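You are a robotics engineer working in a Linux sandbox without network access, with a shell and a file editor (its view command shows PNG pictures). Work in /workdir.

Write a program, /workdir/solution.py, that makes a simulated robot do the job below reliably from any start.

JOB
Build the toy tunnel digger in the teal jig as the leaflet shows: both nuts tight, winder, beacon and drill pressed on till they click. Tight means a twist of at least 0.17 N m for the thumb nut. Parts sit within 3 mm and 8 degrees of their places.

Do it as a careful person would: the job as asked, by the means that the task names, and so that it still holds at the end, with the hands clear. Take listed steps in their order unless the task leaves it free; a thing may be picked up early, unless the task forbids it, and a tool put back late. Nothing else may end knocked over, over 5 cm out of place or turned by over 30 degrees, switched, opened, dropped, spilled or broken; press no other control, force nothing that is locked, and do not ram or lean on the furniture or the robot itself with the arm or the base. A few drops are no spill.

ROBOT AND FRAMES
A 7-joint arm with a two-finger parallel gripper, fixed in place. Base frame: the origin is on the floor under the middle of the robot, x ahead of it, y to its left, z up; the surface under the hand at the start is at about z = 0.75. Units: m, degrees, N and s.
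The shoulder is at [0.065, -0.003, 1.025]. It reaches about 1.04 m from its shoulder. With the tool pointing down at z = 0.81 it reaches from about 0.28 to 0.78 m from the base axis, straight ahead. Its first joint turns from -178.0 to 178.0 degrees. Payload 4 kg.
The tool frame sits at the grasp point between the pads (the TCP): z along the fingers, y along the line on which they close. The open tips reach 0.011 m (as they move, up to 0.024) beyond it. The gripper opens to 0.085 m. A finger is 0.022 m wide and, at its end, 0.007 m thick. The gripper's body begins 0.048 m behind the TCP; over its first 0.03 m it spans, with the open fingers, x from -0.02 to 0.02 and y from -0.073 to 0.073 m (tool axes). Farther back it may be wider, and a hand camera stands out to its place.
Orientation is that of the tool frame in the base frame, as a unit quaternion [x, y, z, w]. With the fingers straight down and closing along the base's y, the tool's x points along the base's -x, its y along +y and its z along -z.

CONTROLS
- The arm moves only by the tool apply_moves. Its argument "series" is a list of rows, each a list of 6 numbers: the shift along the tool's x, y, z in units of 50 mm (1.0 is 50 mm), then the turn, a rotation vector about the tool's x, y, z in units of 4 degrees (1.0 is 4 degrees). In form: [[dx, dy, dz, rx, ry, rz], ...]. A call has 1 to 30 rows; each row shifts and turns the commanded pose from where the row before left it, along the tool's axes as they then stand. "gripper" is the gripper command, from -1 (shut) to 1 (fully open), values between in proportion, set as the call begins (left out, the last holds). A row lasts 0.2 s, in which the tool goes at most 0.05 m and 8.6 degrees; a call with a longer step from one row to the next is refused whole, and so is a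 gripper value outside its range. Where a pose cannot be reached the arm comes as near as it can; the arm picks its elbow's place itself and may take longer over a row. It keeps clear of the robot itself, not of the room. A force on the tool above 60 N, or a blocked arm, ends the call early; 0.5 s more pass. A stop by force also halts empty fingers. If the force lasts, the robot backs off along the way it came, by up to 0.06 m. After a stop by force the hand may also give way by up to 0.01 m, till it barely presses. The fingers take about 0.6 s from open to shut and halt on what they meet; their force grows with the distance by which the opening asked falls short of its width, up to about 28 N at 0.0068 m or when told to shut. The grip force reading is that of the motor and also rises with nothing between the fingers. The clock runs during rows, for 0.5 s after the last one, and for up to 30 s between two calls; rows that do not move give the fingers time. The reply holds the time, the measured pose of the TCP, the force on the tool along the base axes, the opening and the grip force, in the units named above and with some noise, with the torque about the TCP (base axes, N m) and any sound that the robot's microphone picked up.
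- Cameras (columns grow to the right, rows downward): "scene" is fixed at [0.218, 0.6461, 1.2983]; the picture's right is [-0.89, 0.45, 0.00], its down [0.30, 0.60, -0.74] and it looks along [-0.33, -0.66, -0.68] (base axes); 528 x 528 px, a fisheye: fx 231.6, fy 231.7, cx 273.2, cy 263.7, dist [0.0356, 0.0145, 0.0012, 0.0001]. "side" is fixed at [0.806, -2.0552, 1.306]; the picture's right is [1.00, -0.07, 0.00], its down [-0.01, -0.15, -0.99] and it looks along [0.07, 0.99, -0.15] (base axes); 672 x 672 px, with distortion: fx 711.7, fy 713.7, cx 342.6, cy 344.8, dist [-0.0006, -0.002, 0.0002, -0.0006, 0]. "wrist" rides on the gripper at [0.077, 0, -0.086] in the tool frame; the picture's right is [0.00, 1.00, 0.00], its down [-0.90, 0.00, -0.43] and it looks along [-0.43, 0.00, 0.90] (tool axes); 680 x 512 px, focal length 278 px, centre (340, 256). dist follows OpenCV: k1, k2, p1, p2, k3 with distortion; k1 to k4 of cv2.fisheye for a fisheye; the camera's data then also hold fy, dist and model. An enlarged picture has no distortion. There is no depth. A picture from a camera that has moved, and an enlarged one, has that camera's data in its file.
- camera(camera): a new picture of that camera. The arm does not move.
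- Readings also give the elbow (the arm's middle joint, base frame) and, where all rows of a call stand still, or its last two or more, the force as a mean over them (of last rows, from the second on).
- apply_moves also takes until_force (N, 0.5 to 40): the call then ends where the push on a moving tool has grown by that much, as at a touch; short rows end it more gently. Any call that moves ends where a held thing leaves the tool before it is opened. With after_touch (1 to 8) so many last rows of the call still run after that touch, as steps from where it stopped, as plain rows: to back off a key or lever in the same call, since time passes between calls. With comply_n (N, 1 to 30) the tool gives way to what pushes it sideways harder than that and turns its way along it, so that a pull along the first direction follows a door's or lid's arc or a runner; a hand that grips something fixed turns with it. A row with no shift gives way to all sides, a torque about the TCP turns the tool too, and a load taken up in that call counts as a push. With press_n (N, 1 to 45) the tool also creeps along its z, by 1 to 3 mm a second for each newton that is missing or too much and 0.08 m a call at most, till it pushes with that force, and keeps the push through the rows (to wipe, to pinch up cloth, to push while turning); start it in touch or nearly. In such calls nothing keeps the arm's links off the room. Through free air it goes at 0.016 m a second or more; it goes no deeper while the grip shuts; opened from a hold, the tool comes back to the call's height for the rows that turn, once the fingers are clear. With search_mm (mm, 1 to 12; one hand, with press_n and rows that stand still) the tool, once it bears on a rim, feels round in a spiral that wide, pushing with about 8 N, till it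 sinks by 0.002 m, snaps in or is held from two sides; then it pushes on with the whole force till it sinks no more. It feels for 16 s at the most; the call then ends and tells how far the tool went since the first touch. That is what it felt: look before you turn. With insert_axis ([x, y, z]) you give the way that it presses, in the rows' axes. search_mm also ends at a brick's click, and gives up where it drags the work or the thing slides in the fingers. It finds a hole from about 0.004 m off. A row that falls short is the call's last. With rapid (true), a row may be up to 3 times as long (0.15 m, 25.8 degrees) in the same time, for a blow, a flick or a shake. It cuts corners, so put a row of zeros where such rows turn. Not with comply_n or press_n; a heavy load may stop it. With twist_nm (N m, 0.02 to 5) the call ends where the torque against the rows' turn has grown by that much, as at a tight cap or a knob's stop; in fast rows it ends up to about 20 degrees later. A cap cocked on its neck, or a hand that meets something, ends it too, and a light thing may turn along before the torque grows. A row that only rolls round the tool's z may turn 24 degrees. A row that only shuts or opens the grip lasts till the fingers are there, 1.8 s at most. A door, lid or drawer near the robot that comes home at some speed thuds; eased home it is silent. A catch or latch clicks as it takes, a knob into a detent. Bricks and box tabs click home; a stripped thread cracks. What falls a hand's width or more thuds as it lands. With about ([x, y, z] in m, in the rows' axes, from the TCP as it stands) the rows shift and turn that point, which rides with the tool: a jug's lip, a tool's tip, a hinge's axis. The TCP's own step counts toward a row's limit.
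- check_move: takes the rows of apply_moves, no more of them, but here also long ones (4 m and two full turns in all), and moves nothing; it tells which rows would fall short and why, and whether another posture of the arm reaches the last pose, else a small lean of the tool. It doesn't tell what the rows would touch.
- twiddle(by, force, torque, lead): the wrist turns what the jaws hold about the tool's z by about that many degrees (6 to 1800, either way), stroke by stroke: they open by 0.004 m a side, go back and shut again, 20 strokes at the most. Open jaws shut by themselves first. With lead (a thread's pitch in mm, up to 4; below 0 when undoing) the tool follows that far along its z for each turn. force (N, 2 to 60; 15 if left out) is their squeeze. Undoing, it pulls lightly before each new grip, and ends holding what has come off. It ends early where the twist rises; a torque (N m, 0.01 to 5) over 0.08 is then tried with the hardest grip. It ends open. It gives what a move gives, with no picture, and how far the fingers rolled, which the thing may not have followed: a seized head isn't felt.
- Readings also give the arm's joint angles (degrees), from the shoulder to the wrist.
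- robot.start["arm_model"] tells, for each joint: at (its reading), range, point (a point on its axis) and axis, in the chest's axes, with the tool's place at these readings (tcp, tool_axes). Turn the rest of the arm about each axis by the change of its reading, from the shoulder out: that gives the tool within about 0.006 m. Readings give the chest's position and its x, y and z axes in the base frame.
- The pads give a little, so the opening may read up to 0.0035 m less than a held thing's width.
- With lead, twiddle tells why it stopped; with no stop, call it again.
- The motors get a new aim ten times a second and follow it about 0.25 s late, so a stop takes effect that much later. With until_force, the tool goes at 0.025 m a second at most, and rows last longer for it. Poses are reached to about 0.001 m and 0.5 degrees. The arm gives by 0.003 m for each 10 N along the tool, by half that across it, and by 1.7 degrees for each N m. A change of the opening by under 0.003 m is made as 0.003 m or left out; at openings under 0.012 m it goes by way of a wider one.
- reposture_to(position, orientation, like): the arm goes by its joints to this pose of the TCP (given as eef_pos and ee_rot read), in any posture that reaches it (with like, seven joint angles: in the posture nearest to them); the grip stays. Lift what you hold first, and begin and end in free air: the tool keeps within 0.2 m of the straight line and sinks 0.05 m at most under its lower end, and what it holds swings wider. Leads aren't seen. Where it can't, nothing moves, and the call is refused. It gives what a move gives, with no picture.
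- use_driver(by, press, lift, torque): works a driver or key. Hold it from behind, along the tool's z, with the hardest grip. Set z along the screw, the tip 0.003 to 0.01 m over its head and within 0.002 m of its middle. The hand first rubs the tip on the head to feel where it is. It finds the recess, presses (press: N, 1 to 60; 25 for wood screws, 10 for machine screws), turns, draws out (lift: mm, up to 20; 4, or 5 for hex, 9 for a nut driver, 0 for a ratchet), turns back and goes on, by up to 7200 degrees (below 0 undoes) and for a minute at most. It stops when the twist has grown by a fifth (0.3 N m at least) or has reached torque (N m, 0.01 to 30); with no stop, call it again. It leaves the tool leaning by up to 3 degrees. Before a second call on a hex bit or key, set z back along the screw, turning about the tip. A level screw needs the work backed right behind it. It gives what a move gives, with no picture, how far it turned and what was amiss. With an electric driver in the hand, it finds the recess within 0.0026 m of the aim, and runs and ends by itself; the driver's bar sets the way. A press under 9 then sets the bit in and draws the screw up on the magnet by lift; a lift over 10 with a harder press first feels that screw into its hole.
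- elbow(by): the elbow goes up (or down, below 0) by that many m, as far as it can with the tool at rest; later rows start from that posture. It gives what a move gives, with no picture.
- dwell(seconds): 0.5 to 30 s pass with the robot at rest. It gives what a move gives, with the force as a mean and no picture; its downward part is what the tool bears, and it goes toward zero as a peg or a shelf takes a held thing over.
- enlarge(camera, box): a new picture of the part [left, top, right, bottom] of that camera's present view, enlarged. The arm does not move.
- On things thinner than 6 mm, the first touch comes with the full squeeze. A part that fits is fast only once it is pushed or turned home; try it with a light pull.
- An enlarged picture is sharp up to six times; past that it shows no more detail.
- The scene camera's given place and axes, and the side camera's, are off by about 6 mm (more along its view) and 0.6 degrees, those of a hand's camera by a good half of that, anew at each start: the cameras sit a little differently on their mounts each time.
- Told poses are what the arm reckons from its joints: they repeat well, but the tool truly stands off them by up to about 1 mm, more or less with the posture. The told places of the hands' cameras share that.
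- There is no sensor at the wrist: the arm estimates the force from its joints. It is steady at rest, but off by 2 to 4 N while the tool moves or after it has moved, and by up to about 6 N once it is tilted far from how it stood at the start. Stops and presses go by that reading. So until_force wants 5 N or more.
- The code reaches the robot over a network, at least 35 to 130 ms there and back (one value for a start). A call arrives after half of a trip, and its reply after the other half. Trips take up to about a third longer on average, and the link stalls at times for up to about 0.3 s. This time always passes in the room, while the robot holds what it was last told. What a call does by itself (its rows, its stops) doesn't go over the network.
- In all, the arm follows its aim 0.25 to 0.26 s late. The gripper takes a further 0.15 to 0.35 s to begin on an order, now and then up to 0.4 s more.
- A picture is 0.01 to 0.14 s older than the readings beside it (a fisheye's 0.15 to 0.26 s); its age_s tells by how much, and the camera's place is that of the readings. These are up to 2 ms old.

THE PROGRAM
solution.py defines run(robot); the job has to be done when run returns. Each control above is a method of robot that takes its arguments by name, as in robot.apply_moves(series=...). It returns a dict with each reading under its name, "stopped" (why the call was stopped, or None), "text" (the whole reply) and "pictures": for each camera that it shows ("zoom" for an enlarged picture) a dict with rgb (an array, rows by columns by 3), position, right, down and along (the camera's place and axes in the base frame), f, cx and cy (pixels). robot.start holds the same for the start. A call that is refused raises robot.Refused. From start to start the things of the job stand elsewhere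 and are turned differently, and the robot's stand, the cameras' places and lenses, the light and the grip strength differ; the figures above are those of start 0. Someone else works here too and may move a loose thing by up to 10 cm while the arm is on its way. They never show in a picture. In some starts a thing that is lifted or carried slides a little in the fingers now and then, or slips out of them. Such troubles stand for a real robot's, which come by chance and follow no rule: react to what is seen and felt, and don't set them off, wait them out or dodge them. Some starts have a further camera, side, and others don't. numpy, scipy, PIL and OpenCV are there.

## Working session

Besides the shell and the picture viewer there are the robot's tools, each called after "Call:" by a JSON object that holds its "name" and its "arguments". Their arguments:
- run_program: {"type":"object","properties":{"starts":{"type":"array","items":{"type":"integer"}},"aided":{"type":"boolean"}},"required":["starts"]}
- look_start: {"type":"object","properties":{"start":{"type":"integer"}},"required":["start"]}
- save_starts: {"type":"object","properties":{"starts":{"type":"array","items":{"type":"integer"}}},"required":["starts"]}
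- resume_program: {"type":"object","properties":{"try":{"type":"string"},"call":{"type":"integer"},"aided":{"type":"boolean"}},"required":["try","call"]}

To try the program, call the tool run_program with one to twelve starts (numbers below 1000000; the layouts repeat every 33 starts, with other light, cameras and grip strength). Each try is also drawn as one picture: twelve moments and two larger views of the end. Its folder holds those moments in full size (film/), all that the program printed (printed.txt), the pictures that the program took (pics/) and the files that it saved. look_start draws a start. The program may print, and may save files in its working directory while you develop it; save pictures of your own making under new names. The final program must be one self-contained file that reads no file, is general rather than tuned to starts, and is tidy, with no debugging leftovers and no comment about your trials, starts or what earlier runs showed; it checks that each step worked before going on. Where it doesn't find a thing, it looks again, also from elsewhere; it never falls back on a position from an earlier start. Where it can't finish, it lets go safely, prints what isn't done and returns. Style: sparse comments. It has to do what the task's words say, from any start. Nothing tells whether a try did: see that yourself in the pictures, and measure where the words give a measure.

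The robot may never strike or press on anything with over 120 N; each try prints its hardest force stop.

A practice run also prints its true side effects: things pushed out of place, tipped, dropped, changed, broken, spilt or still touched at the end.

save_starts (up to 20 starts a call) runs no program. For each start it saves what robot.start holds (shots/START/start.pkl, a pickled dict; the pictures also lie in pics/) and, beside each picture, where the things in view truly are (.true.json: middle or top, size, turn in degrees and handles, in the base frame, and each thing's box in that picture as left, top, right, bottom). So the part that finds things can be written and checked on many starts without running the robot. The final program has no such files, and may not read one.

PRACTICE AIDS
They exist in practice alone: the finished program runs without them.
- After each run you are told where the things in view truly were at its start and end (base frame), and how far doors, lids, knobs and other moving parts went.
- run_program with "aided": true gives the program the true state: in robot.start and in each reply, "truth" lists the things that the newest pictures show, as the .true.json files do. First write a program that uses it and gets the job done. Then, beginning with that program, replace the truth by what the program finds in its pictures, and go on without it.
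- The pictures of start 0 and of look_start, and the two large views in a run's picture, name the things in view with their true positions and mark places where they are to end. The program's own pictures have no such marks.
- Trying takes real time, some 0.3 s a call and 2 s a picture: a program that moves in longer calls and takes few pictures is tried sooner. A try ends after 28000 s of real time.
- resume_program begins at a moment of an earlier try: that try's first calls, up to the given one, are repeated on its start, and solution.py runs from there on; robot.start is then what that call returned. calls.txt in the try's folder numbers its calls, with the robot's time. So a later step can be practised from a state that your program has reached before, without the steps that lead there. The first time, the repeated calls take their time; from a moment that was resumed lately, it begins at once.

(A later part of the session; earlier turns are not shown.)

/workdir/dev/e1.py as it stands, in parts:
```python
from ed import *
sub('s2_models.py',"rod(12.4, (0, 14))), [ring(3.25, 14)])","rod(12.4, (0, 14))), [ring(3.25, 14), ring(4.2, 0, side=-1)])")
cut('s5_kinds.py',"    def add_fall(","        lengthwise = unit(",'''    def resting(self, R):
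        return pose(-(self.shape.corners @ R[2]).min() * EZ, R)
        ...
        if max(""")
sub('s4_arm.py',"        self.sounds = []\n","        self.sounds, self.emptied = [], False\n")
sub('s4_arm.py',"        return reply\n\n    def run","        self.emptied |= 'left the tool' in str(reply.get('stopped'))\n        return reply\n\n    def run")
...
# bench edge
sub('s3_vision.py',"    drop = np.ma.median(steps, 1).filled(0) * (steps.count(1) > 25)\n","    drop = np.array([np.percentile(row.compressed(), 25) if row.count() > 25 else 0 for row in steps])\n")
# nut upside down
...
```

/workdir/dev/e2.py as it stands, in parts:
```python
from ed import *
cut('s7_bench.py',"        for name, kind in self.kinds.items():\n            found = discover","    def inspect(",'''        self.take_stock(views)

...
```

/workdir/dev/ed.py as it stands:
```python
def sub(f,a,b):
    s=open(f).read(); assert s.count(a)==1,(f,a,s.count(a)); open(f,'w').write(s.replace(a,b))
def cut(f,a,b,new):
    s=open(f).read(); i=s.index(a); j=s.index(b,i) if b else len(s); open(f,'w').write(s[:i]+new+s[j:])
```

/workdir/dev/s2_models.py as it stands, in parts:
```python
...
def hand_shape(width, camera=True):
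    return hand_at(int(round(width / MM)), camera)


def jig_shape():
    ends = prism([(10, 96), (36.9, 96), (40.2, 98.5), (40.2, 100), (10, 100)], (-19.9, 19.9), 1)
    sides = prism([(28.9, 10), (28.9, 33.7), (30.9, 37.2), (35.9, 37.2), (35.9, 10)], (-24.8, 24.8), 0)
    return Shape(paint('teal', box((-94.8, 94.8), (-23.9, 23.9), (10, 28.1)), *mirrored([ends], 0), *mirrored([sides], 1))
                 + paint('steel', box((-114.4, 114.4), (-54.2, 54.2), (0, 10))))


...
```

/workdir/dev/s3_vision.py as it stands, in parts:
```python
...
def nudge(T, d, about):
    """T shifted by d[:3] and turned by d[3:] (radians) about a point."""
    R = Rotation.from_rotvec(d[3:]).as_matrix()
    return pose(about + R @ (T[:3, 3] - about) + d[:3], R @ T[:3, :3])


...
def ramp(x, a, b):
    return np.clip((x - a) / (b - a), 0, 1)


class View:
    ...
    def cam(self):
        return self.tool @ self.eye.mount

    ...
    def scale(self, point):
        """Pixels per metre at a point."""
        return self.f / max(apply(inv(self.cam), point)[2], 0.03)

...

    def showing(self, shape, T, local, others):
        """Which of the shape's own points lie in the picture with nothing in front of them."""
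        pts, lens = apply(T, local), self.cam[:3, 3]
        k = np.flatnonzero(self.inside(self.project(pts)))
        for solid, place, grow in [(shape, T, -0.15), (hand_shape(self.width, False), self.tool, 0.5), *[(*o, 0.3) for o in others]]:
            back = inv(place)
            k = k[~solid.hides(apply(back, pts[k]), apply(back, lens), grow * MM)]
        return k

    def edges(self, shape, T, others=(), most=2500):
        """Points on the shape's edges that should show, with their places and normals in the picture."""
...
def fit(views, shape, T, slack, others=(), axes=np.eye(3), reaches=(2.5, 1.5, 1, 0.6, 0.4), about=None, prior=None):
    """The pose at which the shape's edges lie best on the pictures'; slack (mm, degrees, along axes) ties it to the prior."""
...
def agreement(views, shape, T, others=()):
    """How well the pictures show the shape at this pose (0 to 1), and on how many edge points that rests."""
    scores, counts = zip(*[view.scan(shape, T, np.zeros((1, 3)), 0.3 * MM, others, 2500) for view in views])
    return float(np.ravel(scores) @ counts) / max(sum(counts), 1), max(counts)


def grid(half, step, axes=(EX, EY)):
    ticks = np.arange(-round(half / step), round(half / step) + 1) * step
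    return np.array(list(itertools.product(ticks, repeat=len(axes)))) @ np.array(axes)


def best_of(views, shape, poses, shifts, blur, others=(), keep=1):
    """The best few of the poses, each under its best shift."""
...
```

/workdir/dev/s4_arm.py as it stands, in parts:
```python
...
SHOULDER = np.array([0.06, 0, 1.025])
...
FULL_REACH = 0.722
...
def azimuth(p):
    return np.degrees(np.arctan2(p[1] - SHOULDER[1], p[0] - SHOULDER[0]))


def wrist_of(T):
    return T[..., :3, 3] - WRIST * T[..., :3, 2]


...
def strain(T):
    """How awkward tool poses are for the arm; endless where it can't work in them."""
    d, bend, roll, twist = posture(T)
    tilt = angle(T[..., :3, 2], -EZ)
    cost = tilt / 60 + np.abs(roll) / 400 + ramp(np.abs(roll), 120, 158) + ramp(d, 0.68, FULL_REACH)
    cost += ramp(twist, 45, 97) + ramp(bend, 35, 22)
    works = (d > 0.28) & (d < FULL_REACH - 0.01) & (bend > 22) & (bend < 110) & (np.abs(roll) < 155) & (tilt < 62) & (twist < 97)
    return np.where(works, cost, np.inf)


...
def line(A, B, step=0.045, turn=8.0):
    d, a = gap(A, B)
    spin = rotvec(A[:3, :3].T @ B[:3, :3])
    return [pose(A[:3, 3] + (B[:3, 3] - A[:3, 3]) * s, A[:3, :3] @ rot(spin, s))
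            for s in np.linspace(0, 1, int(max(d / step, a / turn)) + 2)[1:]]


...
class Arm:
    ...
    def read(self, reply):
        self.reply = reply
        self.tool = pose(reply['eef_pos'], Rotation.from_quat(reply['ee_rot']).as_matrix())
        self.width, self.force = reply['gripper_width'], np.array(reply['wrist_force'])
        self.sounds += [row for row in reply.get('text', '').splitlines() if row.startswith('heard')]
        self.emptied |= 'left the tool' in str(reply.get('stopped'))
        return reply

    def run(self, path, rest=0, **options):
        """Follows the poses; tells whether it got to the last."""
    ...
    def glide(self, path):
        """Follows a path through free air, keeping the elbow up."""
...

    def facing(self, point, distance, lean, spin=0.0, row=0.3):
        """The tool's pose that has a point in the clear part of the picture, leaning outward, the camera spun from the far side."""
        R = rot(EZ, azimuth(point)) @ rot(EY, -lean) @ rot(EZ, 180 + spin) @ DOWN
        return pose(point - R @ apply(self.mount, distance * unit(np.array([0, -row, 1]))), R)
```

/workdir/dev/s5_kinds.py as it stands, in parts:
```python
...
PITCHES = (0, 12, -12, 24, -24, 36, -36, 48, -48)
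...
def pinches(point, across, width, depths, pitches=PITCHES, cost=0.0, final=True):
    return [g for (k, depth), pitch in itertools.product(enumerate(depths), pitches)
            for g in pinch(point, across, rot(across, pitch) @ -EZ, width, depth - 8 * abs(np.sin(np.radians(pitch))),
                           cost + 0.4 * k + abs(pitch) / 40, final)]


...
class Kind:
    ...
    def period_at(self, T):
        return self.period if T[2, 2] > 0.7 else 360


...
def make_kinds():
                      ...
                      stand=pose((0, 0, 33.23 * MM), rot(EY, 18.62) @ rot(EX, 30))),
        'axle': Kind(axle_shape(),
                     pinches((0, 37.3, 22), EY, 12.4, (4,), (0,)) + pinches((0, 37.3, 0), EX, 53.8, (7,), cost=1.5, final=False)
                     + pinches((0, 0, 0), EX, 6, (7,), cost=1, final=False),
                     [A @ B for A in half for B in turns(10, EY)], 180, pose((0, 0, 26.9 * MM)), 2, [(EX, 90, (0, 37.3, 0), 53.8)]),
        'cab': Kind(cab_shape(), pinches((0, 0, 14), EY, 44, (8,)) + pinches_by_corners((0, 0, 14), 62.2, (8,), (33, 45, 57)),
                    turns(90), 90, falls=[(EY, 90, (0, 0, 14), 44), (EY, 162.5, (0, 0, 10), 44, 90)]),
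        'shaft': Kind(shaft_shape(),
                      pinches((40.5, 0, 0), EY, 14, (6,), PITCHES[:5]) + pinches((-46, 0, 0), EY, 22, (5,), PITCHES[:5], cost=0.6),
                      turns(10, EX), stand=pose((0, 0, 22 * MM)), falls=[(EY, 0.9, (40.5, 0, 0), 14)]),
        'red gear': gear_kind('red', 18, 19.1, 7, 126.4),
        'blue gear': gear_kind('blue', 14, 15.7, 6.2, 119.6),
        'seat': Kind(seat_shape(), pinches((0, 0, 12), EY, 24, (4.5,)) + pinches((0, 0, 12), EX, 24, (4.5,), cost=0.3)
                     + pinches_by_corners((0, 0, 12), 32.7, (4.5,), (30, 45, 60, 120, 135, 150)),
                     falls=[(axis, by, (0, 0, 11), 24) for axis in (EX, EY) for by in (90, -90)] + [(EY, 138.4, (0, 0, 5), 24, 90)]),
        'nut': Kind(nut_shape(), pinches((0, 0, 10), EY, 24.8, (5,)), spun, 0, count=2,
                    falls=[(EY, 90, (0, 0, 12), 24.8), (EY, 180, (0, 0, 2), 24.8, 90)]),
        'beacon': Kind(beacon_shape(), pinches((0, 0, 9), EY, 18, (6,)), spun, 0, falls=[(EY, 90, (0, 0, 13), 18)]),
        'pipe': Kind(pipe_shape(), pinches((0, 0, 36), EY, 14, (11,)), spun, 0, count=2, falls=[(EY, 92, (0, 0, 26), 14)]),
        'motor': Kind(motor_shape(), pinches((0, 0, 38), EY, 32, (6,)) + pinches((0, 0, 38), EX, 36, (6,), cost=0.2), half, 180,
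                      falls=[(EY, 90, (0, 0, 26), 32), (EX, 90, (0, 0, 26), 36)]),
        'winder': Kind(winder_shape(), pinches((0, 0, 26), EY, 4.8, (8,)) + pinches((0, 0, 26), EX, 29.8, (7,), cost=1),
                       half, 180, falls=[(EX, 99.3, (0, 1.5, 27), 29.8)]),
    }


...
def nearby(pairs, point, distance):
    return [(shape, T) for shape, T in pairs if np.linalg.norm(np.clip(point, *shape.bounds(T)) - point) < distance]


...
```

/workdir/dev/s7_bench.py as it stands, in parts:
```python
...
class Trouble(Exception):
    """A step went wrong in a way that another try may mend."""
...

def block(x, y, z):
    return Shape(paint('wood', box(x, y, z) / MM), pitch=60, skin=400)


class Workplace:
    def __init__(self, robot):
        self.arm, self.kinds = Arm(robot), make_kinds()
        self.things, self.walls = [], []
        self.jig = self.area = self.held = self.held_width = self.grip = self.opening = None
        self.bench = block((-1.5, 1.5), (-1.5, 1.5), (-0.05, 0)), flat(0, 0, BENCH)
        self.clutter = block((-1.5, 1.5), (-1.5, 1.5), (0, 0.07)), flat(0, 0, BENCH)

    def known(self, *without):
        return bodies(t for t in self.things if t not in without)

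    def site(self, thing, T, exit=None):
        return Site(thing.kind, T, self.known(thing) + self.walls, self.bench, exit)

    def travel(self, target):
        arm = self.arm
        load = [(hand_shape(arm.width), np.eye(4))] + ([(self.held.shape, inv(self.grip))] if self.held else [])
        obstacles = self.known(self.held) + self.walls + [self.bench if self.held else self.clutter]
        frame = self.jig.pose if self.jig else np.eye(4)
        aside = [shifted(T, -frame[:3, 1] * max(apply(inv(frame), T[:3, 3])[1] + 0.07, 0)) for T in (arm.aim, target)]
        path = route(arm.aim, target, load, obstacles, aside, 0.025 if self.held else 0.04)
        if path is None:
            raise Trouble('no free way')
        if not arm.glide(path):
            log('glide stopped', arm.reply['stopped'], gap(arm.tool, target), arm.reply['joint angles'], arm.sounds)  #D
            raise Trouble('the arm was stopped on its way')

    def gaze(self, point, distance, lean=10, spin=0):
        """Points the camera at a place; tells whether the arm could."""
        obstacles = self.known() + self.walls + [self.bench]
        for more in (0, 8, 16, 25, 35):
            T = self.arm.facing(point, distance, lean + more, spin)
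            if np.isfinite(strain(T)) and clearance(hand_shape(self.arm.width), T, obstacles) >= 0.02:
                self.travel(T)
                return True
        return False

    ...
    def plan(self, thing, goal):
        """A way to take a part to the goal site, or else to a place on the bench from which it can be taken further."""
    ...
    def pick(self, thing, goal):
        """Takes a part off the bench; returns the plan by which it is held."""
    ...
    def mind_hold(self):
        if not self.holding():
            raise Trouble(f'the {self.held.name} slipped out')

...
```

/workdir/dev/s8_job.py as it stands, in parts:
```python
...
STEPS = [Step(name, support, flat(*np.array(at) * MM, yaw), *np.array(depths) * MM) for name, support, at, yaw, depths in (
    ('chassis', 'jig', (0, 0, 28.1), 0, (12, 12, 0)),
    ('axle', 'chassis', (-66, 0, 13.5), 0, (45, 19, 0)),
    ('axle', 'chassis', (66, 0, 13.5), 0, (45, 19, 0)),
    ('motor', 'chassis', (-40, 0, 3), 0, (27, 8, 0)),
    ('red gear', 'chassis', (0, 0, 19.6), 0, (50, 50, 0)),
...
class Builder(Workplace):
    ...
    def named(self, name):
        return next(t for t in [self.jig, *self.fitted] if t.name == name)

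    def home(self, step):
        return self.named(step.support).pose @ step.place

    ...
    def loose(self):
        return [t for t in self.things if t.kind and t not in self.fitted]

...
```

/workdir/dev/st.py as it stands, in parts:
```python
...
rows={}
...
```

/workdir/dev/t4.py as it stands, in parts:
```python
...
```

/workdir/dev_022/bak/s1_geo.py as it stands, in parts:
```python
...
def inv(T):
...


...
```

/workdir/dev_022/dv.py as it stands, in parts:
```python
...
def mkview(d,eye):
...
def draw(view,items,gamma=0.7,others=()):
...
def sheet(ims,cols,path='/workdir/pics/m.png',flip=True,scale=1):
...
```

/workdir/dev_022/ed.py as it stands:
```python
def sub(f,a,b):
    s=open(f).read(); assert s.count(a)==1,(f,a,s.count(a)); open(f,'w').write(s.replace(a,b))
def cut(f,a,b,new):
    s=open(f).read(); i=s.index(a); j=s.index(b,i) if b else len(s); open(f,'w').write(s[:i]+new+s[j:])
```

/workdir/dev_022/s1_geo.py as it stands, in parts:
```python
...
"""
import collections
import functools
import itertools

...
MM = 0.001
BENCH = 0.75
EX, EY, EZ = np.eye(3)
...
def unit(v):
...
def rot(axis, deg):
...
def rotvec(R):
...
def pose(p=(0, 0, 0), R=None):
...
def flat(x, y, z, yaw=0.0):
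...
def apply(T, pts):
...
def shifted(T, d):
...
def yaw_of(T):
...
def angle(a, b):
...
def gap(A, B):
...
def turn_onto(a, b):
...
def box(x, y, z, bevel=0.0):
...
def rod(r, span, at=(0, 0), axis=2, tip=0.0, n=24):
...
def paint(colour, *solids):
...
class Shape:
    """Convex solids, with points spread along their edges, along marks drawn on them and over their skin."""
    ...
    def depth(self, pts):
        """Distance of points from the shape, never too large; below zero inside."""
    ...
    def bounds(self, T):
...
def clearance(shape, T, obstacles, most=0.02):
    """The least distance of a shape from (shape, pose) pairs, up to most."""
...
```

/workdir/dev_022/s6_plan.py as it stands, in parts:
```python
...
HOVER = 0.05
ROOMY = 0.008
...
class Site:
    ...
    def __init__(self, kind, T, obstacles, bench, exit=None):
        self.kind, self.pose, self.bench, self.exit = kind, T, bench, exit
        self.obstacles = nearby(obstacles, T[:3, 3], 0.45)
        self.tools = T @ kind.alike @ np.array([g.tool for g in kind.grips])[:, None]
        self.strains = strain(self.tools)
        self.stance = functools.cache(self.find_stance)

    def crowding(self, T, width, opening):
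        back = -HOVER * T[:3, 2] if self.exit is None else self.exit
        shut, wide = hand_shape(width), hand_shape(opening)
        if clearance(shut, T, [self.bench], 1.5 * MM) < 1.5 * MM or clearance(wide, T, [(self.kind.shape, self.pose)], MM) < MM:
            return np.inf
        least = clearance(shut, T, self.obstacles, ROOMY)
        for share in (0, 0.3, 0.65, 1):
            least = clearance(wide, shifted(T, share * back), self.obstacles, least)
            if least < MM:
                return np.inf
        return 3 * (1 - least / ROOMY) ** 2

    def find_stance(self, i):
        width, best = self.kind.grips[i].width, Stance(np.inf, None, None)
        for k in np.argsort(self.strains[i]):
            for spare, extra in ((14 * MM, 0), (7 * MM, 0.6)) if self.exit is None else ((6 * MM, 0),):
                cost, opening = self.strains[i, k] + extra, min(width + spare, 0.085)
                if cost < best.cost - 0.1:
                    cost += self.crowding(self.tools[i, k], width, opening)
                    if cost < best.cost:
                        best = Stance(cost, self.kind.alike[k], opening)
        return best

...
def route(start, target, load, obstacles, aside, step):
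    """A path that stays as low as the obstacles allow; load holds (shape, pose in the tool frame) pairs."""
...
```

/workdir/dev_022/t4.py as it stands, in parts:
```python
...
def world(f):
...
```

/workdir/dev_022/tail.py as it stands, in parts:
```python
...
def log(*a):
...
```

View /workdir/pics/m.png

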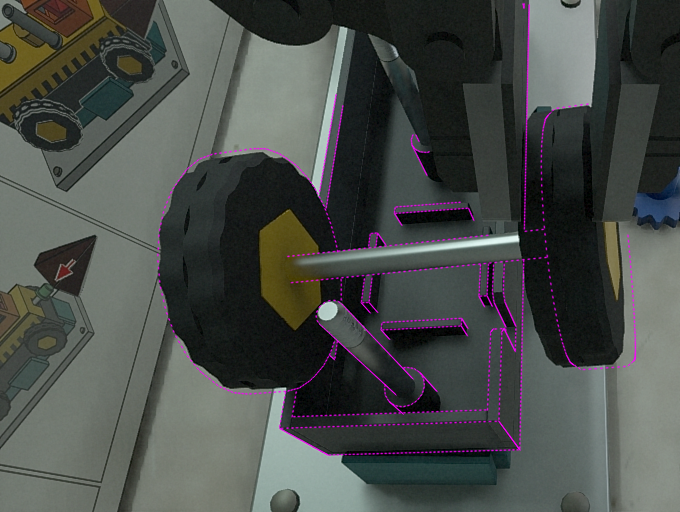

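```bash
cd /workdir/dev && cat > t20.py <<'EOF'
from t4 import *
w=world('../runs/023_start12/v0070.pkl'); th=[t for t in w.loose() if t.name=='axle']; th=min(th,key=lambda t:gap(t.pose,w.home(STEPS[1]))[0])
st=STEPS[1]; goal=w.site(th,w.home(st),.06*EZ); p=w.plan(th,goal)
A=shifted(th.pose@p.pick.turn@p.grip.tool,.02*EZ); grip=p.place.turn@p.grip.tool; B=shifted(w.home(st),.06*EZ)@grip
load=[(hand_shape(.014),np.eye(4)),(th.shape,inv(grip))]; obs=w.known(th)+w.walls+[w.bench]
f=w.jig.pose; aside=[shifted(T,-f[:3,1]*max(apply(inv(f),T[:3,3])[1]+.07,0)) for T in (A,B)]
path=[A]+route(A,B,load,obs,aside,.025); c=w.named('chassis')
for a,b in zip(path,path[1:]):
    print((inv(c.pose)@b@inv(grip))[:3,3]*1000,round(min(clearance(th.shape,T@inv(grip),[(c.shape,c.pose)]) for T in line(a,b,.003))*1000,1))
EOF
python t20.py
```

```text
[-176.92  -47.78   26.78] 20.0
[-158.44  -39.82   34.57] 20.0
[-152.27  -37.16   53.17] 20.0
[-146.11  -34.51   71.76] 20.0
[-139.95  -31.85   90.36] 20.0
[-121.46  -23.89   98.14] 20.0
[-102.97  -15.93  105.93] 20.0
[-84.49  -7.96 113.71] 20.0
[-66.   -0.   97.5] 20.0
[-66.   -0.   73.5] 11.1
```

```bash
cd /workdir/runs/023_start12 && ls film; sed -n '62,70p' replies.txt | cut -c1-200; sed -n '78,79p;88p' replies.txt | cut -c1-260; grep -c heard replies.txt
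```

```text
00_0s.png
01_16s.png
02_22s.png
03_64s.png
04_78s.png
05_92s.png
06_99s.png
07_113s.png
08_128s.png
09_144s.png
10_154s.png
11_171s.png
62 apply_moves {'series': 2} {'stopped': None, 'clock': 124.9, 'eef_pos': [0.4347, 0.5201, 0.813], 'ee_rot': [0.925, -0.381, -0.001, 0.003], 'wrist_force': [0.5, -0.2, -0.4], 'torque': [0.13, -0.17, -
63 apply_moves {'series': 1, 'gripper': 0.45882352941176463} {'stopped': None, 'clock': 126.1, 'eef_pos': [0.4347, 0.5201, 0.813], 'ee_rot': [0.925, -0.381, -0.001, 0.003], 'wrist_force': [0.8, -0.5, 
64 apply_moves {'series': 5} {'stopped': None, 'clock': 127.7, 'eef_pos': [0.4347, 0.5199, 0.8532], 'ee_rot': [0.925, -0.381, -0.001, 0.003], 'wrist_force': [1.4, -1.5, -0.3], 'torque': [0.22, 0.17, -
65 enlarge {'camera': 'wrist', 'box': [37, 32, 630, 479]} {'stopped': None, '1.15 times; it has an f, cx and cy of its own': ''} '1.15 times; it has an f, cx and cy of its own'
66 apply_moves {'series': 12} {'stopped': None, 'clock': 132.1, 'eef_pos': [0.3379, 0.5538, 0.8599], 'ee_rot': [0.934, 0.358, -0.001, 0.001], 'wrist_force': [1.0, -1.9, -1.9], 'torque': [0.33, 0.03, -
67 apply_moves {'series': 14} {'stopped': None, 'clock': 135.5, 'eef_pos': [0.2313, 0.5916, 0.8692], 'ee_rot': [0.368, 0.93, 0.0, 0.003], 'wrist_force': [2.4, -0.8, -1.8], 'mean force': [2.44, -0.87, 
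68 elbow {'by': 0.15} {'stopped': None, 'clock': 136.9, 'eef_pos': [0.2312, 0.5917, 0.8695], 'ee_rot': [0.368, 0.93, 0.0, 0.003], 'wrist_force': [2.0, 0.0, -2.3], 'torque': [0.05, 0.28, -0.08], 'gripp
69 apply_moves {'series': 1, 'gripper': -0.3788235294117648} {'stopped': None, 'clock': 138.3, 'eef_pos': [0.2313, 0.5917, 0.8695], 'ee_rot': [0.368, 0.93, 0.0, 0.003], 'wrist_force': [1.8, -0.2, -2.3
70 enlarge {'camera': 'wrist', 'box': [300, 172, 495, 319]} {'stopped': None, '3.48 times; it has an f, cx and cy of its own': ''} '3.48 times; it has an f, cx and cy of its own'
78 apply_moves {'series': 14} {'stopped': None, 'clock': 154.0, 'eef_pos': [0.2152, 0.6557, 0.843], 'ee_rot': [0.792, 0.61, -0.002, -0.002], 'wrist_force': [2.4, -1.3, -0.9], 'mean force': [1.9, -0.89, -1.29], 'torque': [0.21, 0.31, -0.14], 'gripper_width': 0.
79 enlarge {'camera': 'wrist', 'box': [287, 183, 555, 385]} {'stopped': None, '2.54 times; it has an f, cx and cy of its own': ''} '2.54 times; it has an f, cx and cy of its own'
88 apply_moves {'series': 3} {'stopped': None, 'clock': 167.8, 'eef_pos': [0.2152, 0.6546, 0.8443], 'ee_rot': [0.792, 0.61, -0.002, -0.002], 'wrist_force': [0.2, 0.2, 0.6], 'mean force': [0.18, 0.08, 0.29], 'torque': [-0.05, 0.02, -0.1], 'gripper_width': 0.013
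0
```

```bash
cd /workdir/runs/023_start12 && python - <<'EOF'
import cv2,numpy as np
a=[cv2.imread('film/'+f) for f in ('08_128s.png','09_144s.png','10_154s.png')]; print(a[0].shape)
cv2.imwrite('/workdir/pics/m.png',np.hstack([cv2.resize(i,(560,560*i.shape[0]//i.shape[1])) for i in a]))
EOF
cd /workdir/dev; cat > t20.py <<'EOF'
from t4 import *
w=world('../runs/023_start12/state1.pkl'); th=[t for t in w.loose() if t.name=='axle']; th=min(th,key=lambda t:gap(t.pose,w.home(STEPS[1]))[0])
st=STEPS[1]; goal=w.site(th,w.home(st),.06*EZ); p=w.plan(th,goal)
A=w.arm.aim; B=th.pose@p.pick.turn@p.grip.tool@flat(0,0,-HOVER)
h=hand_shape(.062); load=[(h,np.eye(4))]; obs=w.known()+w.walls+[w.clutter]
f=w.jig.pose; aside=[shifted(T,-f[:3,1]*max(apply(inv(f),T[:3,3])[1]+.07,0)) for T in (A,B)]
path=[A]+route(A,B,load,obs,aside,.04); c=w.named('chassis')
for a,b in list(zip(path,path[1:]))[:16]:
    print((inv(c.pose)@b)[:3,3]*1000,round(yaw_of(inv(c.pose)@b)),round(min(clearance(h,T,[(c.shape,c.pose)]) for T in line(a,b,.003,1))*1000,1))
EOF
python t20.py
```

```text
(400, 640, 3)
[ 0.22 -0.55 86.19] 0 20.0
[-8.24 -4.57 86.93] 8 20.0
[-16.71  -8.59  87.67] 16 20.0
[-25.17 -12.61  88.42] 24 20.0
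[-33.63 -16.63 113.16] 31 20.0
[-42.1  -20.65 113.9 ] 39 20.0
[-50.56 -24.67 114.64] 47 20.0
[-59.03 -28.7  115.38] 55 20.0
[-67.49 -32.72 104.12] 63 10.2
[-75.96 -36.74 104.86] 71 13.1
[-84.42 -40.76  81.61] 79 19.8
[-92.88 -44.78  82.35] 87 20.0
[-101.35  -48.8    83.09] 95 20.0
[-109.81  -52.82   83.83] 103 20.0
[-118.28  -56.85   84.57] 110 20.0
[-126.74  -60.87   85.31] 118 20.0
```

View /workdir/pics/m.png

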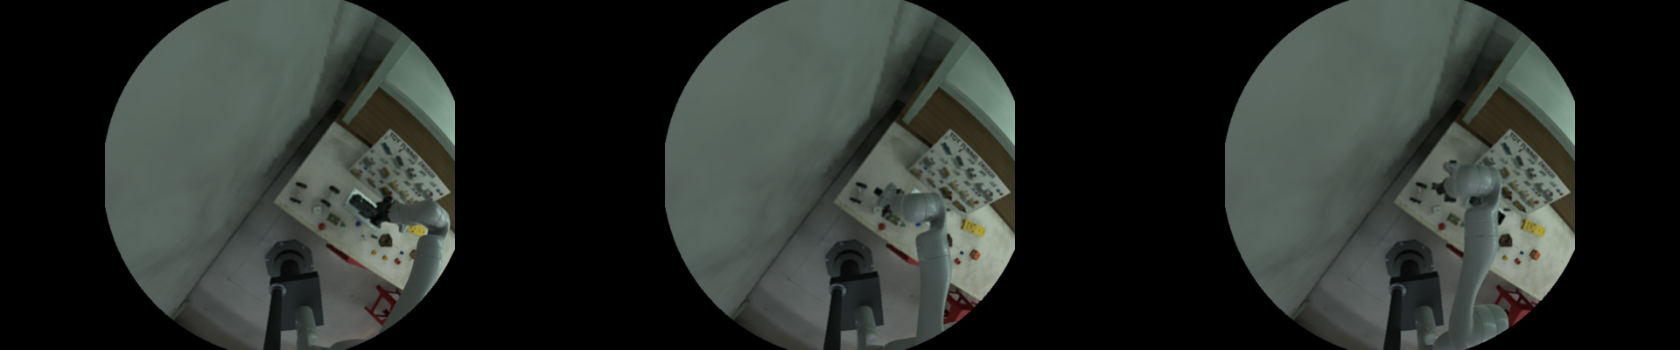

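```bash
cd /workdir/runs && awk '$1>=207 && $1<=236' 023_start23/log.txt | cut -c1-170 | head -14; sed -n '212,216p' 023_start23/replies.txt | cut -c1-300; awk '$1>=495 && $1<=509' 023_start23/log.txt | cut -c1-170; echo; awk '$1>=138 && $1<=160' 023_start6/log.txt | cut -c1-170; echo; awk '$1>=170 && $1<=190' 023_start11/log.txt | cut -c1-170; cd ../dev; python st.py 023 'insert \((\S+) (\S+) (\S+)\)' | cut -c1-210
```

```text
209 toy shell 0.594 0.598 274 (0.564 -0.211 0.00) 0.119
209 hold 0.771 (0.088 -0.387 -0.014) -0.5 | 0.681 (0.07 -0.335 -0.465) 0.4 | 0.485 (1.10 -0.5 -1.60) -0.3 | w 24.80 
209 support chassis 0.403 10 (-0.125 0.092 0.00) -0.00124 tilt 0.324 posture (0.6 70.20 76.40 0.2)
212 insert (0.4 0.4 11.30) force (-1.10 0.2 0.1) ()
213   grope 
214   groped (4.60 -2.50 10.10) force (-9.00 1.60 0.1) ()
216 glide stopped None (0.00608 1.05) (54.70 47.30 -9.20 64.00 7.60 69.10 71.50) ()
216 TROUBLE the arm was stopped on its way
218 hold 0.385 (-0.527 0.077 -0.014) 0.3 | 0.326 (-0.1 0.3 -3.70) 4.60 | 0.475 (-2.40 0.4 -2.20) 8.40 | w 24.10 SLID
223 plan nut 2.97 0.00 0.016 0.96 True tilt 0.00 roll -6.42
226 inspect nut (0.65) 153 moved (-0.368 0.047 0.00) 4.39e-09
233 toy shell 0.648 0.651 272 (0.409 -0.089 0.00) -0.0562
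233 hold 0.799 (0.367 -0.124 -0.006) -0.3 | 0.693 (0.098 -0.121 0.098) 0.2 | 0.627 (0.863 -0.086 -0.729) -0.3 | w 23.70 
233 support chassis 0.00 0 (-0.142 0.203 0.00) -0.00101 tilt 0.229 posture (0.6 69.60 76.40 0.2)
212 apply_moves {'series': 11, 'until_force': 6} {'stopped': "stopped in row 6: the force on the tool changed by as much as was asked; the commanded pose now lies on the row's line, as far along as the tool got", 'clock': 363.5, 'eef_pos': [0.3656, 0.5197, 0.8742], 'ee_rot': [0.376, 0.927, 0.005, -0
213 apply_moves {'series': 2, 'press_n': 7, 'search_mm': 3.5, 'insert_axis': [-0.005609899163711327, -0.008511777890362145, 0.9999480379842335]} {'stopped': None, 'clock': 381.3, 'eef_pos': [0.3649, 0.5179, 0.8676], 'ee_rot': [0.389, 0.921, 0.013, -0.008], 'wrist_force': [-6.5, 11.5, 5.4], 'mean for
214 apply_moves {'series': 3} {'stopped': None, 'clock': 382.4, 'eef_pos': [0.3669, 0.5143, 0.873], 'ee_rot': [0.391, 0.92, 0.01, -0.008], 'wrist_force': [-5.3, 7.4, 0.1], 'mean force': [-5.0, 7.4, 0.03], 'torque': [-0.07, -0.15, -0.13], 'gripper_width': 0.0248, 'grasp_force': 32.2, 'joint angles': 
215 apply_moves {'series': 5, 'until_force': 20} {'stopped': None, 'clock': 384.0, 'eef_pos': [0.3706, 0.5098, 0.8885], 'ee_rot': [0.393, 0.919, 0.006, -0.003], 'wrist_force': [0.2, 0.6, 0.8], 'torque': [-0.05, -0.09, -0.02], 'gripper_width': 0.0248, 'grasp_force': 31.8, 'joint angles': [53.9, 46.5,
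216 apply_moves {'series': 5} {'stopped': None, 'clock': 385.6, 'eef_pos': [0.3691, 0.5151, 0.8911], 'ee_rot': [0.381, 0.925, 0.0, 0.003], 'wrist_force': [-0.4, 2.3, 1.7], 'mean force': [-0.35, 2.24, 1.6], 'torque': [-0.32, -0.04, -0.03], 'gripper_width': 0.0248, 'grasp_force': 31.4, 'joint angles':
499 toy shell 0.713 0.721 153 (0.894 -0.002 0.00) 0.267
499 hold 0.61 (0.028 0.096 0.003) -0.1 | 0.366 (-0.00 0.2 -1.20) -1.70 | 0.499 (-1.30 -0.00 2.20) 0.3 | w 4.80 
499 support motor 0.208 15 (-0.251 -0.513 -0.00) -0.00205 tilt 0.115 posture (0.6 72.90 73.90 0.1)
502 insert (0.4 0.5 13.40) force (-0.4 0.7 1.50) ()
503   grope stopped in row 2: it sank and bears again, or is held from two sides; 
503   groped (-4.00 0.4 2.50) force (-0.4 0.1 1.90) ()
504 press 10 (-4.10 0.9 2.60) ()
505 press 16 (-3.90 1.50 1.50) (heard: snap)
509 toy shell 0.856 0.856 107 (0.00 0.192 0.00) -0.106
509 placed winder 0.383 0.726 190 (-3.10 0.1 0.00) -0.594 free 0.726 (-3.50 0.1 1.20) (-0.04 -0.673 -0.614)
509 NOT SEATED
509 === step 11 seat clock 872.30 real 1425.79
509 plan seat 4.24 0.00 0.142 2.10 True tilt 0.00 roll 56.64

140 toy chassis 0.647 0.648 515 (0.046 -0.103 0.00) 0.0451
140 placed blue gear 0.584 0.581 357 (0.055 0.314 0.08) -0.224 free 0.605 (0.8 0.7 1.80) (-0.143 0.075 -0.232)
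140 === step 6 shaft clock 249.30 real 511.88
140 plan shaft 2.75 0.00 0.394 0.352 True tilt 10.00 roll -90.80
143 inspect shaft (0.67 0.05 0.1 0.02) 293 moved (-1.50 1.10 0.00) 0.37
147 not gripped (0.000712 0.254) 0.0199
149 TROUBLE the shaft was not gripped
149 plan shaft 2.81 0.00 0.39 0.418 True tilt 10.00 roll 89.26
154 inspect shaft (0.56 0.02 0.08 0.03) 317 moved (1.30 -0.9 0.00) 0.553

172 toy chassis 0.331 0.322 392 (-0.019 -0.662 0.00) 0.499
172 hold 0.187 (1.40 -0.4 -1.70) 0.6 | 0.436 (7.50 0.2 6.60) 4.10 | 0.218 (10.90 1.40 -1.90) 1.80 | w 55.90 SLID
172 support chassis 0.505 307 (0.002 0.017 0.00) -0.0161 tilt 48.20 posture (0.7 97.30 -55.00 40.40)
176 insert (0.5 -0.1 5.10) force (3.90 0.2 3.30) ()
177   grope 
178   groped (-1.70 1.80 10.70) force (2.80 1.20 -1.60) ()
181 toy chassis 0.49 0.49 285 (-0.847 0.807 0.00) -0.67
181 hold 0.418 (0.158 0.019 -0.222) 0.3 | 0.202 (1.90 0.00 1.60) 2.70 | 0.346 (-3.30 1.90 3.80) -0.1 | w 55.90 
181 support chassis 0.542 279 (-0.016 0.04 0.00) -0.0455 tilt 51.94 posture (0.7 101.40 -55.10 42.90)
184 insert (0.2 -0.3 5.10) force (4.00 1.60 2.90) ()
185   grope stopped in row 2: it sank and bears again, or is held from two sides; 
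185   groped (-3.90 0.2 -11.20) force (2.10 1.00 3.30) ()
189 toy chassis 0.403 0.408 59 (-0.767 -0.219 0.00) 0.0556
189 placed shell 0.692 0.406 667 (0.376 -0.041 0.678) 0.225 free 0.702 (0.802 -0.058 0.98) (-0.007 0.039 0.221)
189 === step 8 nut clock 354.50 real 638.97
189 plan nut 2.84 0.00 0.00725 0.831 True tilt 0.00 roll 2.90
              11               12               15               17               18               19               21               23               29               5                6                9        
0 chassis    |  0.1  0.4 -0.3 |  0.1  0.0 -0.1 | -0.5  0.8  0.3 | -0.8 -0.4  0.2 | -0.0  0.7  0.1 | -0.7  0.4  0.4 | -0.2  0.5  0.1 |  0.2  0.2  0.5 |  0.2  0.7  0.3 |  0.1  0.5  0.6 |  0.3  0.6  0.5 |  0.1  0.
1 axle       | -0.0 -0.1 -0.0 |                | -0.3  0.5  0.3 | -0.3 -0.1  3.2 | -0.0 -0.2 -1.3 |  0.4  0.7  0.3 |  0.2  0.2  0.8 |  0.4 -0.5  0.9 |  0.2  0.0  1.2 |                |  0.4 -0.1  0.3 | -0.1  0.
2 axle       | -0.4 -0.4 -0.2 |                | -0.4  0.0  0.8 |  0.3  0.6 -0.9 |  0.2  0.6  0.1 |  1.0 -0.7  1.2 | -0.6 -0.1  0.9 |  0.4  0.4  0.5 | -0.4  0.4  1.5 |                |  0.8  0.3 -0.3 |  0.2 -0.
3 motor      |  0.3  0.2  0.9 |                | -0.2  0.8  0.4 | -0.6  0.3  0.0 | -0.4  0.1  0.7 |  0.3  0.5  0.0 | -0.3  0.8  0.2 |  0.5  0.9  1.2 |  0.0  0.1  0.6 |                | -0.1  0.7 -0.4 | -0.2 -0.
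4 red gear   | -0.6 -0.3 -0.3 |                |  0.4  0.1  0.3 | -0.4 -0.1 -0.1 |                |  0.3 -1.0  0.0 |  0.5  0.3  0.4 |  0.9  0.2  0.2 |  0.6  0.2  0.5 |                | -0.7 -0.6 -0.1 |  0.2 -0.
5 blue gear  |  0.1  0.6 -0.1 |                | -0.0  0.5  0.1 | -0.2  0.4  0.1 |                |  0.3  0.5 -0.1 |  0.5 -0.2 -0.0 |  0.1  0.4 -0.2 | -0.2 -0.2 -0.2 |                |  0.1  0.5 -0.1 | -0.1  0.
6 shaft      |  0.7  0.6  0.0 |                | -0.3  0.1 -0.9 | -0.0  0.3  0.0 |                |  0.0  0.8 -0.4 |  0.6  0.2  4.4 | -0.4  0.2  0.3 |  0.2  0.5 -0.1 |                |  0.6 -0.2 -0.4 |  0.3  0.
7 shell      |  0.5 -0.1  5.1 |                | -0.7  0.9  0.3 |  0.2  0.7  0.6 |                | -0.4  0.6  0.0 |  0.1  0.4 -0.2 | -0.7  0.7  0.4 | -0.1  0.7  2.9 |                | -0.2 -0.1  0.6 | -0.6  0.
8 nut        |  0.1 -0.4  6.2 |                | -0.1 -0.4  5.9 |  0.1 -0.1  5.9 |                |  0.3 -0.2  6.3 |  0.1 -0.4  6.5 |  0.4  0.4 11.3 | -0.0  0.3 13.5 |                |  0.9  0.2  5.1 |  0.1 -0.
9 nut        |  0.6  0.7  5.8 |                | -0.4  0.3 11.8 | -0.4 -0.3  6.3 |                |  0.3  0.1  6.1 | -0.9  0.0  6.3 |  0.1  0.3  6.0 |  0.0  1.1 13.3 |                |  0.2  0.0  5.8 | -0.1  0.
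10 winder    |  0.1  0.2  1.1 |                | -0.4  0.2  1.4 |  0.4 -0.0 -0.4 |                |  0.3  0.7  1.6 |  0.1  0.3  1.8 |  0.4  0.5 13.4 | -0.2  0.7 12.7 |                | -0.2  0.7  1.6 |  0.6  0.
11 seat      |  0.2 -0.0 -1.1 |                | -0.3  0.8  0.7 |  0.5  0.7  5.6 |                | -0.3 -0.0 -0.9 | -0.3  0.2  0.5 |  1.0  0.3  6.2 | -0.2  0.4 -0.2 |                | -0.4  0.2  0.1 |  0.3  0.
12 cab       | -0.5  0.8  0.1 |                |  0.2  0.1 -0.2 | -0.5  0.4 -0.3 |                |  0.2  0.2 -0.3 |  1.3  0.6  6.0 |  0.1  0.3  0.4 | -0.5  0.3 -0.3 |                | -0.4 -0.2 -1.4 | -0.2  0.
13 beacon    | -0.6  0.5  1.0 |                | -0.1  0.2  1.2 |  0.8 -0.3  0.9 |                | -0.5  0.5  1.2 |                |  0.6  0.4  0.7 | -0.1  0.1  1.7 |                |  0.1  0.6  0.6 |  0.0  0.
14 pipe      |  0.0  0.1 -0.4 |                |  0.0  0.1  0.3 | -0.1  0.6  0.1 |                |  0.7  0.5 -0.2 |                |  0.5  0.2 -0.3 |                |                |  0.1  0.3 -0.5 | -0.0  0.
15 pipe      |  0.4  0.4 -0.4 |                |  0.2 -0.4 -0.3 |  0.4 -0.1 -0.7 |                |  0.1  0.3  0.4 |                | -0.2 -0.6  0.3 |                |                | -0.5 -0.1  0.2 |  0.1 -0.
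16 drill     | -2.8  0.2  0.9 |                | -2.1 -0.3 -0.1 | -1.3 -0.0 -0.0 |                | -1.5 -0.2  1.3 |                | -0.8  0.4 -0.2 |                |                | -1.4  0.0  0.0 | -2.3  0.
```

```bash
cd /workdir/dev && cat > e3.py <<'EOF'
from ed import *
# a. softer limits
sub('s4_arm.py',"""    cost += ramp(twist, 45, 97) + ramp(bend, 35, 22)
    works = (d > 0.28) & (d < FULL_REACH - 0.01) &""","""    cost += ramp(twist, 45, 97) + ramp(bend, 35, 22) + 3 * ramp(d, FULL_REACH - 0.012, FULL_REACH - 0.006)
    works = (d > 0.28) & (d < FULL_REACH - 0.003) &""")
sub('s6_plan.py',"""        self.strains = strain(self.tools)
""","""        self.strains = strain(self.tools)
        if exit is not None:
            self.strains[np.linalg.norm(wrist_of(self.tools) + exit - SHOULDER, axis=-1) > FULL_REACH + 0.008] += 6
""")
sub('s6_plan.py',"""            if least < MM:
                return np.inf
        return 3 * (1 - least / ROOMY) ** 2""","""            if least < 0.1 * MM:
                return np.inf
        return 3 * (1 - least / ROOMY) ** 2 + 5 * ramp(least, 1.1 * MM, 0)""")
sub('s6_plan.py',"(7 * MM, 0.6))","(6.5 * MM, 0.6))")
sub('s5_kinds.py',"pinches((0, 0, 36), EY, 14, (11,))","pinches((0, 0, 36), EY, 14, (11, 3))")
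sub('s5_kinds.py',"pinches((40.5, 0, 0), EY, 14, (6,), PITCHES[:5])","pinches((42, 0, 0), EY, 14, (6,), PITCHES[:5])")
sub('s5_kinds.py',"falls=[(EY, 0.9, (40.5, 0, 0), 14)]","falls=[(EY, 0.9, (42, 0, 0), 14)]")
# b. bounding blocks
cut('s7_bench.py',"def block(x, y, z):","class Workplace","")
sub('s2_models.py',"def jig_shape():",'''def block(x, y, z):
    return Shape(paint('wood', box(x, y, z) / MM), pitch=60, skin=400)


@functools.cache
def bulk(shape):
    return block(*zip(shape.lo, shape.hi)) if len(shape.solids) > 1 else shape


def peg_shape(r, height):
    return Shape(paint('steel', rod(r, (0, height), tip=0.42 * r, n=16)), pitch=0.5, skin=1)


def jig_shape():''')
cut('s7_bench.py',"        obstacles = self.known(self.held) + self.walls + [self.bench if","    def gaze(",'''        obstacles = [(bulk(shape), T) for shape, T in self.known(self.held)] + self.walls + [self.bench if self.held else self.clutter]
        frame = self.jig.pose if self.jig else np.eye(4)
        for _ in range(3):
            aside = [shifted(T, -frame[:3, 1] * max(apply(inv(frame), T[:3, 3])[1] + 0.07, 0)) for T in (arm.aim, target)]
            path = route(arm.aim, target, load, obstacles, aside, 0.025 if self.held else 0.04)
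            if path is None:
                raise Trouble('no free way')
            if arm.glide(path):
                return
            log('glide stopped', arm.reply['stopped'], gap(arm.tool, target), arm.reply['joint angles'], arm.sounds)  #D
            if self.held:
                self.mind_hold()
            if arm.reply['stopped'] and 'left the tool' not in arm.reply['stopped']:
                break
        raise Trouble('the arm was stopped on its way')

''')
# views from the side
sub('s4_arm.py',"def facing(self, point, distance, lean, spin=0.0, row=0.3):","def facing(self, point, distance, lean, spin, side):")
sub('s4_arm.py',"R = rot(EZ, azimuth(point)) @ rot(EY, -lean)","R = rot(EZ, azimuth(point)) @ rot(EX, side) @ rot(EY, -lean)")
sub('s4_arm.py',"np.array([0, -row, 1])","np.array([0, -0.3, 1])")
sub('s7_bench.py',"def gaze(self, point, distance, lean=10, spin=0):","def gaze(self, point, distance, lean=10, spin=0, side=0):")
sub('s7_bench.py',"lean + more, spin)","lean + more, spin, side)")
# g. tumble search
sub('s1_geo.py',"import collections\n","import collections\nimport copy\n")
sub('s3_vision.py',"    def showing(self, shape, T, local, others):",'''    def apart_from(self, known):
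        """The same view without the edges that known things account for."""
        view, keep = copy.copy(self), np.ones(self.size[::-1], np.uint8)
        for thing in known:
            for point, px in zip(*self.edges(*thing, [other for other in known if other is not thing])[:2]):
                cv2.circle(keep, tuple(map(int, px.round())), int(0.8 * MM * self.scale(point) + 1), 0, -1)
        view.lines = self.lines * keep[..., None]
        return view

    def showing(self, shape, T, local, others):''')
sub('s5_kinds.py',"""        return self.period if T[2, 2] > 0.7 else 360
""","""        return self.period if T[2, 2] > 0.97 else 360

    def attitudes(self):
        \"\"\"Turns spread evenly over the ways in which the part can come to lie, and the angle between neighbours.\"\"\"
        for step in (8, 11, 15, 20):
            k, kept = np.arange(41253 // step ** 2), [self.stands[0][2, :3]]
            z = 1 - (2 * k + 1) / len(k)
            for up in np.c_[np.sqrt(1 - z * z)[:, None] * np.c_[np.cos(2.4 * k), np.sin(2.4 * k)], z]:
                fresh = (self.alike[:, :3, :3] @ up @ np.transpose(kept)).max() < np.cos(np.radians(0.7 * step))
                if fresh and (len(self.stands) > 1 or angle(up, kept[0]) < 36):
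                    kept.append(up)
            if len(kept) * 360 / step < 2500:
                break
        return [rot(EZ, yaw) @ turn_onto(up, EZ) for up in kept for yaw in range(0, 360, step)], step
""")
s=open('s5_kinds.py').read()
s+='''

def resting_on(shape, T, others):
    """Whether a part touches something without being sunk in it; pegs in its holes don't count."""
    pts = apply(T, shape.probes)
    depths = np.min([other.depth(apply(inv(place), pts)) for other, place in others], 0)
    return np.percentile(depths, 4) > -2 * MM and clearance(shape, T, others) < 3 * MM


def rummage(views, kind, point, spread, known, bench):
    """Searches round a point for a part that lies anyhow on or against other things; returns scored poses, best first."""
    shape, (attitudes, turn) = kind.shape, kind.attitudes()
    others, step = nearby(known, point, spread + 2 * shape.radius), max(2 * MM, 0.4 * np.radians(turn) * shape.radius)
    views = [view.apart_from(others) for view in views]
    lens, top = views[0].cam[:3, 3], max([other.bounds(T)[1][2] for other, T in others], default=BENCH)
    rough = []
    for z in np.arange(BENCH + 0.022, top + 0.03, 0.04):
        centre = point + (lens - point) * (z - point[2]) / (lens[2] - point[2])
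        poses = [pose(centre - R @ shape.middle, R) for R in attitudes]
        for score, T in best_of(views[:1], shape, poses, grid(spread, step), 0.7 * step, keep=600):
            middle = apply(T, shape.middle)
            turned_back = np.radians(rotvec(turn_onto(centre - lens, middle - lens)))
            rough.append((score, unit(middle - lens), nudge(T, np.r_[0, 0, 0, turned_back], middle)))
    rays, ranged = [], []
    for _, ray, T in sorted(rough, key=lambda r: -r[0]):
        if len(rays) < 120 and sum(angle(ray, other) < 1.5 for other in rays) < 30:
            rays.append(ray)
            ranged += best_of(views, shape, [T], grid(0.03, step, [ray]), 0.7 * step)
    found = []
    for _, T in sorted(ranged, key=lambda r: -r[0])[:14]:
        for fine in (0.5, 0.25):
            poses = [nudge(T, np.r_[0, 0, 0, np.radians(a)], apply(T, shape.middle)) for a in grid(fine * turn, fine * turn, np.eye(3))]
            _, T = best_of(views, shape, poses, grid(2 * fine * step, fine * step, np.eye(3)), fine * step)[0]
        T = fit(views, shape, T, (4, 4, 4, 8, 8, 8), others, reaches=(step / MM / 2 + 1, 1.8, 1.3, 0.9, 0.6))
        score, count = agreement(views, shape, T, others)
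        if resting_on(shape, T, [*others, bench]):
            found.append((score * count / (count + 10), T))
    return sorted(found, key=lambda f: -f[0])
'''
open('s5_kinds.py','w').write(s)
EOF
python e3.py; cat > t21.py <<'EOF'
from t4 import *
def rum(run,calls,name,point=None,spread=.07):
    fs=[f'{run}/v{c}.pkl' for c in calls]; w=world(fs[0]); views=[mkview(pickle.load(open(f,'rb'))['view'],w.arm) for f in fs]
    for v in views: del v.cache
    k=w.kinds[name]; t=time.time(); A,st=k.attitudes()
    r=rummage(views,k,point,spread,w.known(),w.bench); print(len(A),st,[round(f[0],2) for f in r],time.time()-t)
    if r:
        T=r[0][1]; print((inv(w.jig.pose)@T)[:3,3],angle(T[:3,2],EZ)); sheet([draw(v,[(k.shape,T)],others=w.known()) for v in views],len(views),scale=.7)
    return w,r
if __name__=='__main__':
    w=world('../runs/023_start5/v0096.pkl')
    print({n:(len(a),s) for n,k in w.kinds.items() for a,s in [k.attitudes()]})
    rum('../runs/023_start5',['0096','0098','0102'],'axle',apply(w.jig.pose,(-.064,0,.04)))
EOF
python t21.py
```

```text
{'shell': (1023, 11), 'chassis': (1023, 11), 'drill': (2295, 8), 'axle': (720, 8), 'cab': (1488, 15), 'shaft': (1170, 8), 'red gear': (1089, 11), 'blue gear': (1155, 11), 'seat': (1836, 20), 'nut': (2250, 8), 'beacon': (2250, 8), 'pipe': (2250, 8), 'motor': (2232, 15), 'winder': (2232, 15)}
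720 8 [0.51, 0.51, 0.51, 0.5, 0.5, 0.5, 0.5, 0.49, 0.33, 0.23] 131.40197157859802
[-0.07 -0.01  0.07] 33.884421358683085
```

View /workdir/pics/m.png

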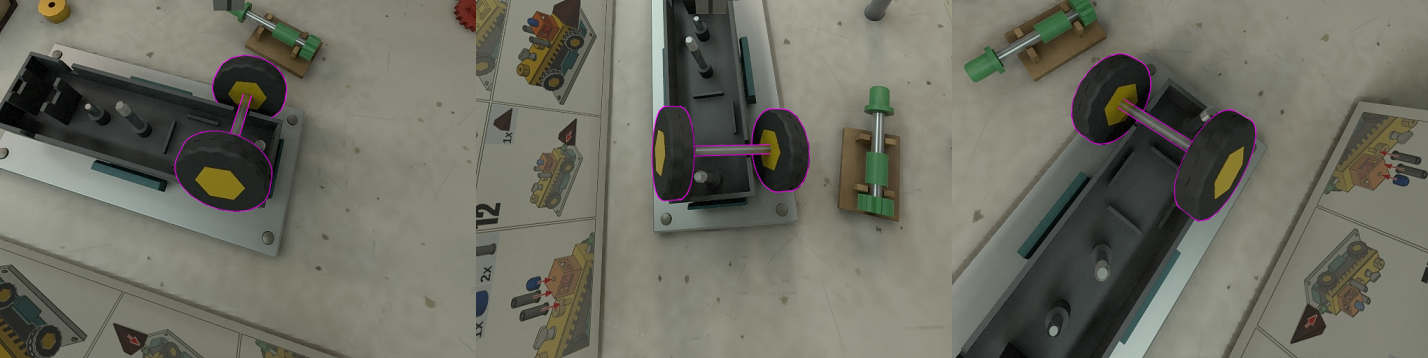

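```bash
cd /workdir/dev && python - <<'EOF'
from ed import *
sub('s5_kinds.py',"            if len(kept) * 360 / step < 2500:","            if len(kept) * 360 / step < 2000 and np.radians(step) * self.shape.radius > 5 * MM:")
EOF
cat > t22.py <<'EOF'
from t21 import *
import cProfile,pstats
cProfile.run("rum('../runs/023_start5',['0096','0098','0102'],'axle',apply(world('../runs/023_start5/v0096.pkl').jig.pose,(-.064,0,.04)))",'/tmp/p')
pstats.Stats('/tmp/p').sort_stats('tottime').print_stats(9)
EOF
python t22.py | cut -c1-150 | grep -v '^$'
```

```text
720 8 [0.51, 0.51, 0.51, 0.5, 0.5, 0.5, 0.5, 0.49, 0.33, 0.23] 185.78863978385925
[-0.07 -0.01  0.07] 33.884421358683085
Thu Dec 24 06:18:36 2026    /tmp/p
         7253486 function calls (7253478 primitive calls) in 189.131 seconds
   Ordered by: internal time
   List reduced from 381 to 9 due to restriction <9>
   ncalls  tottime  percall  cumtime  percall filename:lineno(function)
    21101   87.344    0.004   87.344    0.004 {remap}
    33549   17.904    0.001   23.301    0.001 /workdir/dev/s1_geo.py:178(hides)
     7710   12.973    0.002  175.799    0.023 /workdir/dev/s3_vision.py:159(scan)
    20201   12.141    0.001  100.739    0.005 /workdir/dev/s3_vision.py:168(under)
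   235094    6.898    0.000    6.898    0.000 {method 'reduce' of 'numpy.ufunc' objects}
   197457    4.307    0.000    4.388    0.000 /workdir/dev/s1_geo.py:55(apply)
    51773    3.016    0.000    3.016    0.000 {method 'reduceat' of 'numpy.ufunc' objects}
    60951    2.746    0.000    9.340    0.000 /workdir/dev/s3_vision.py:45(project)
```

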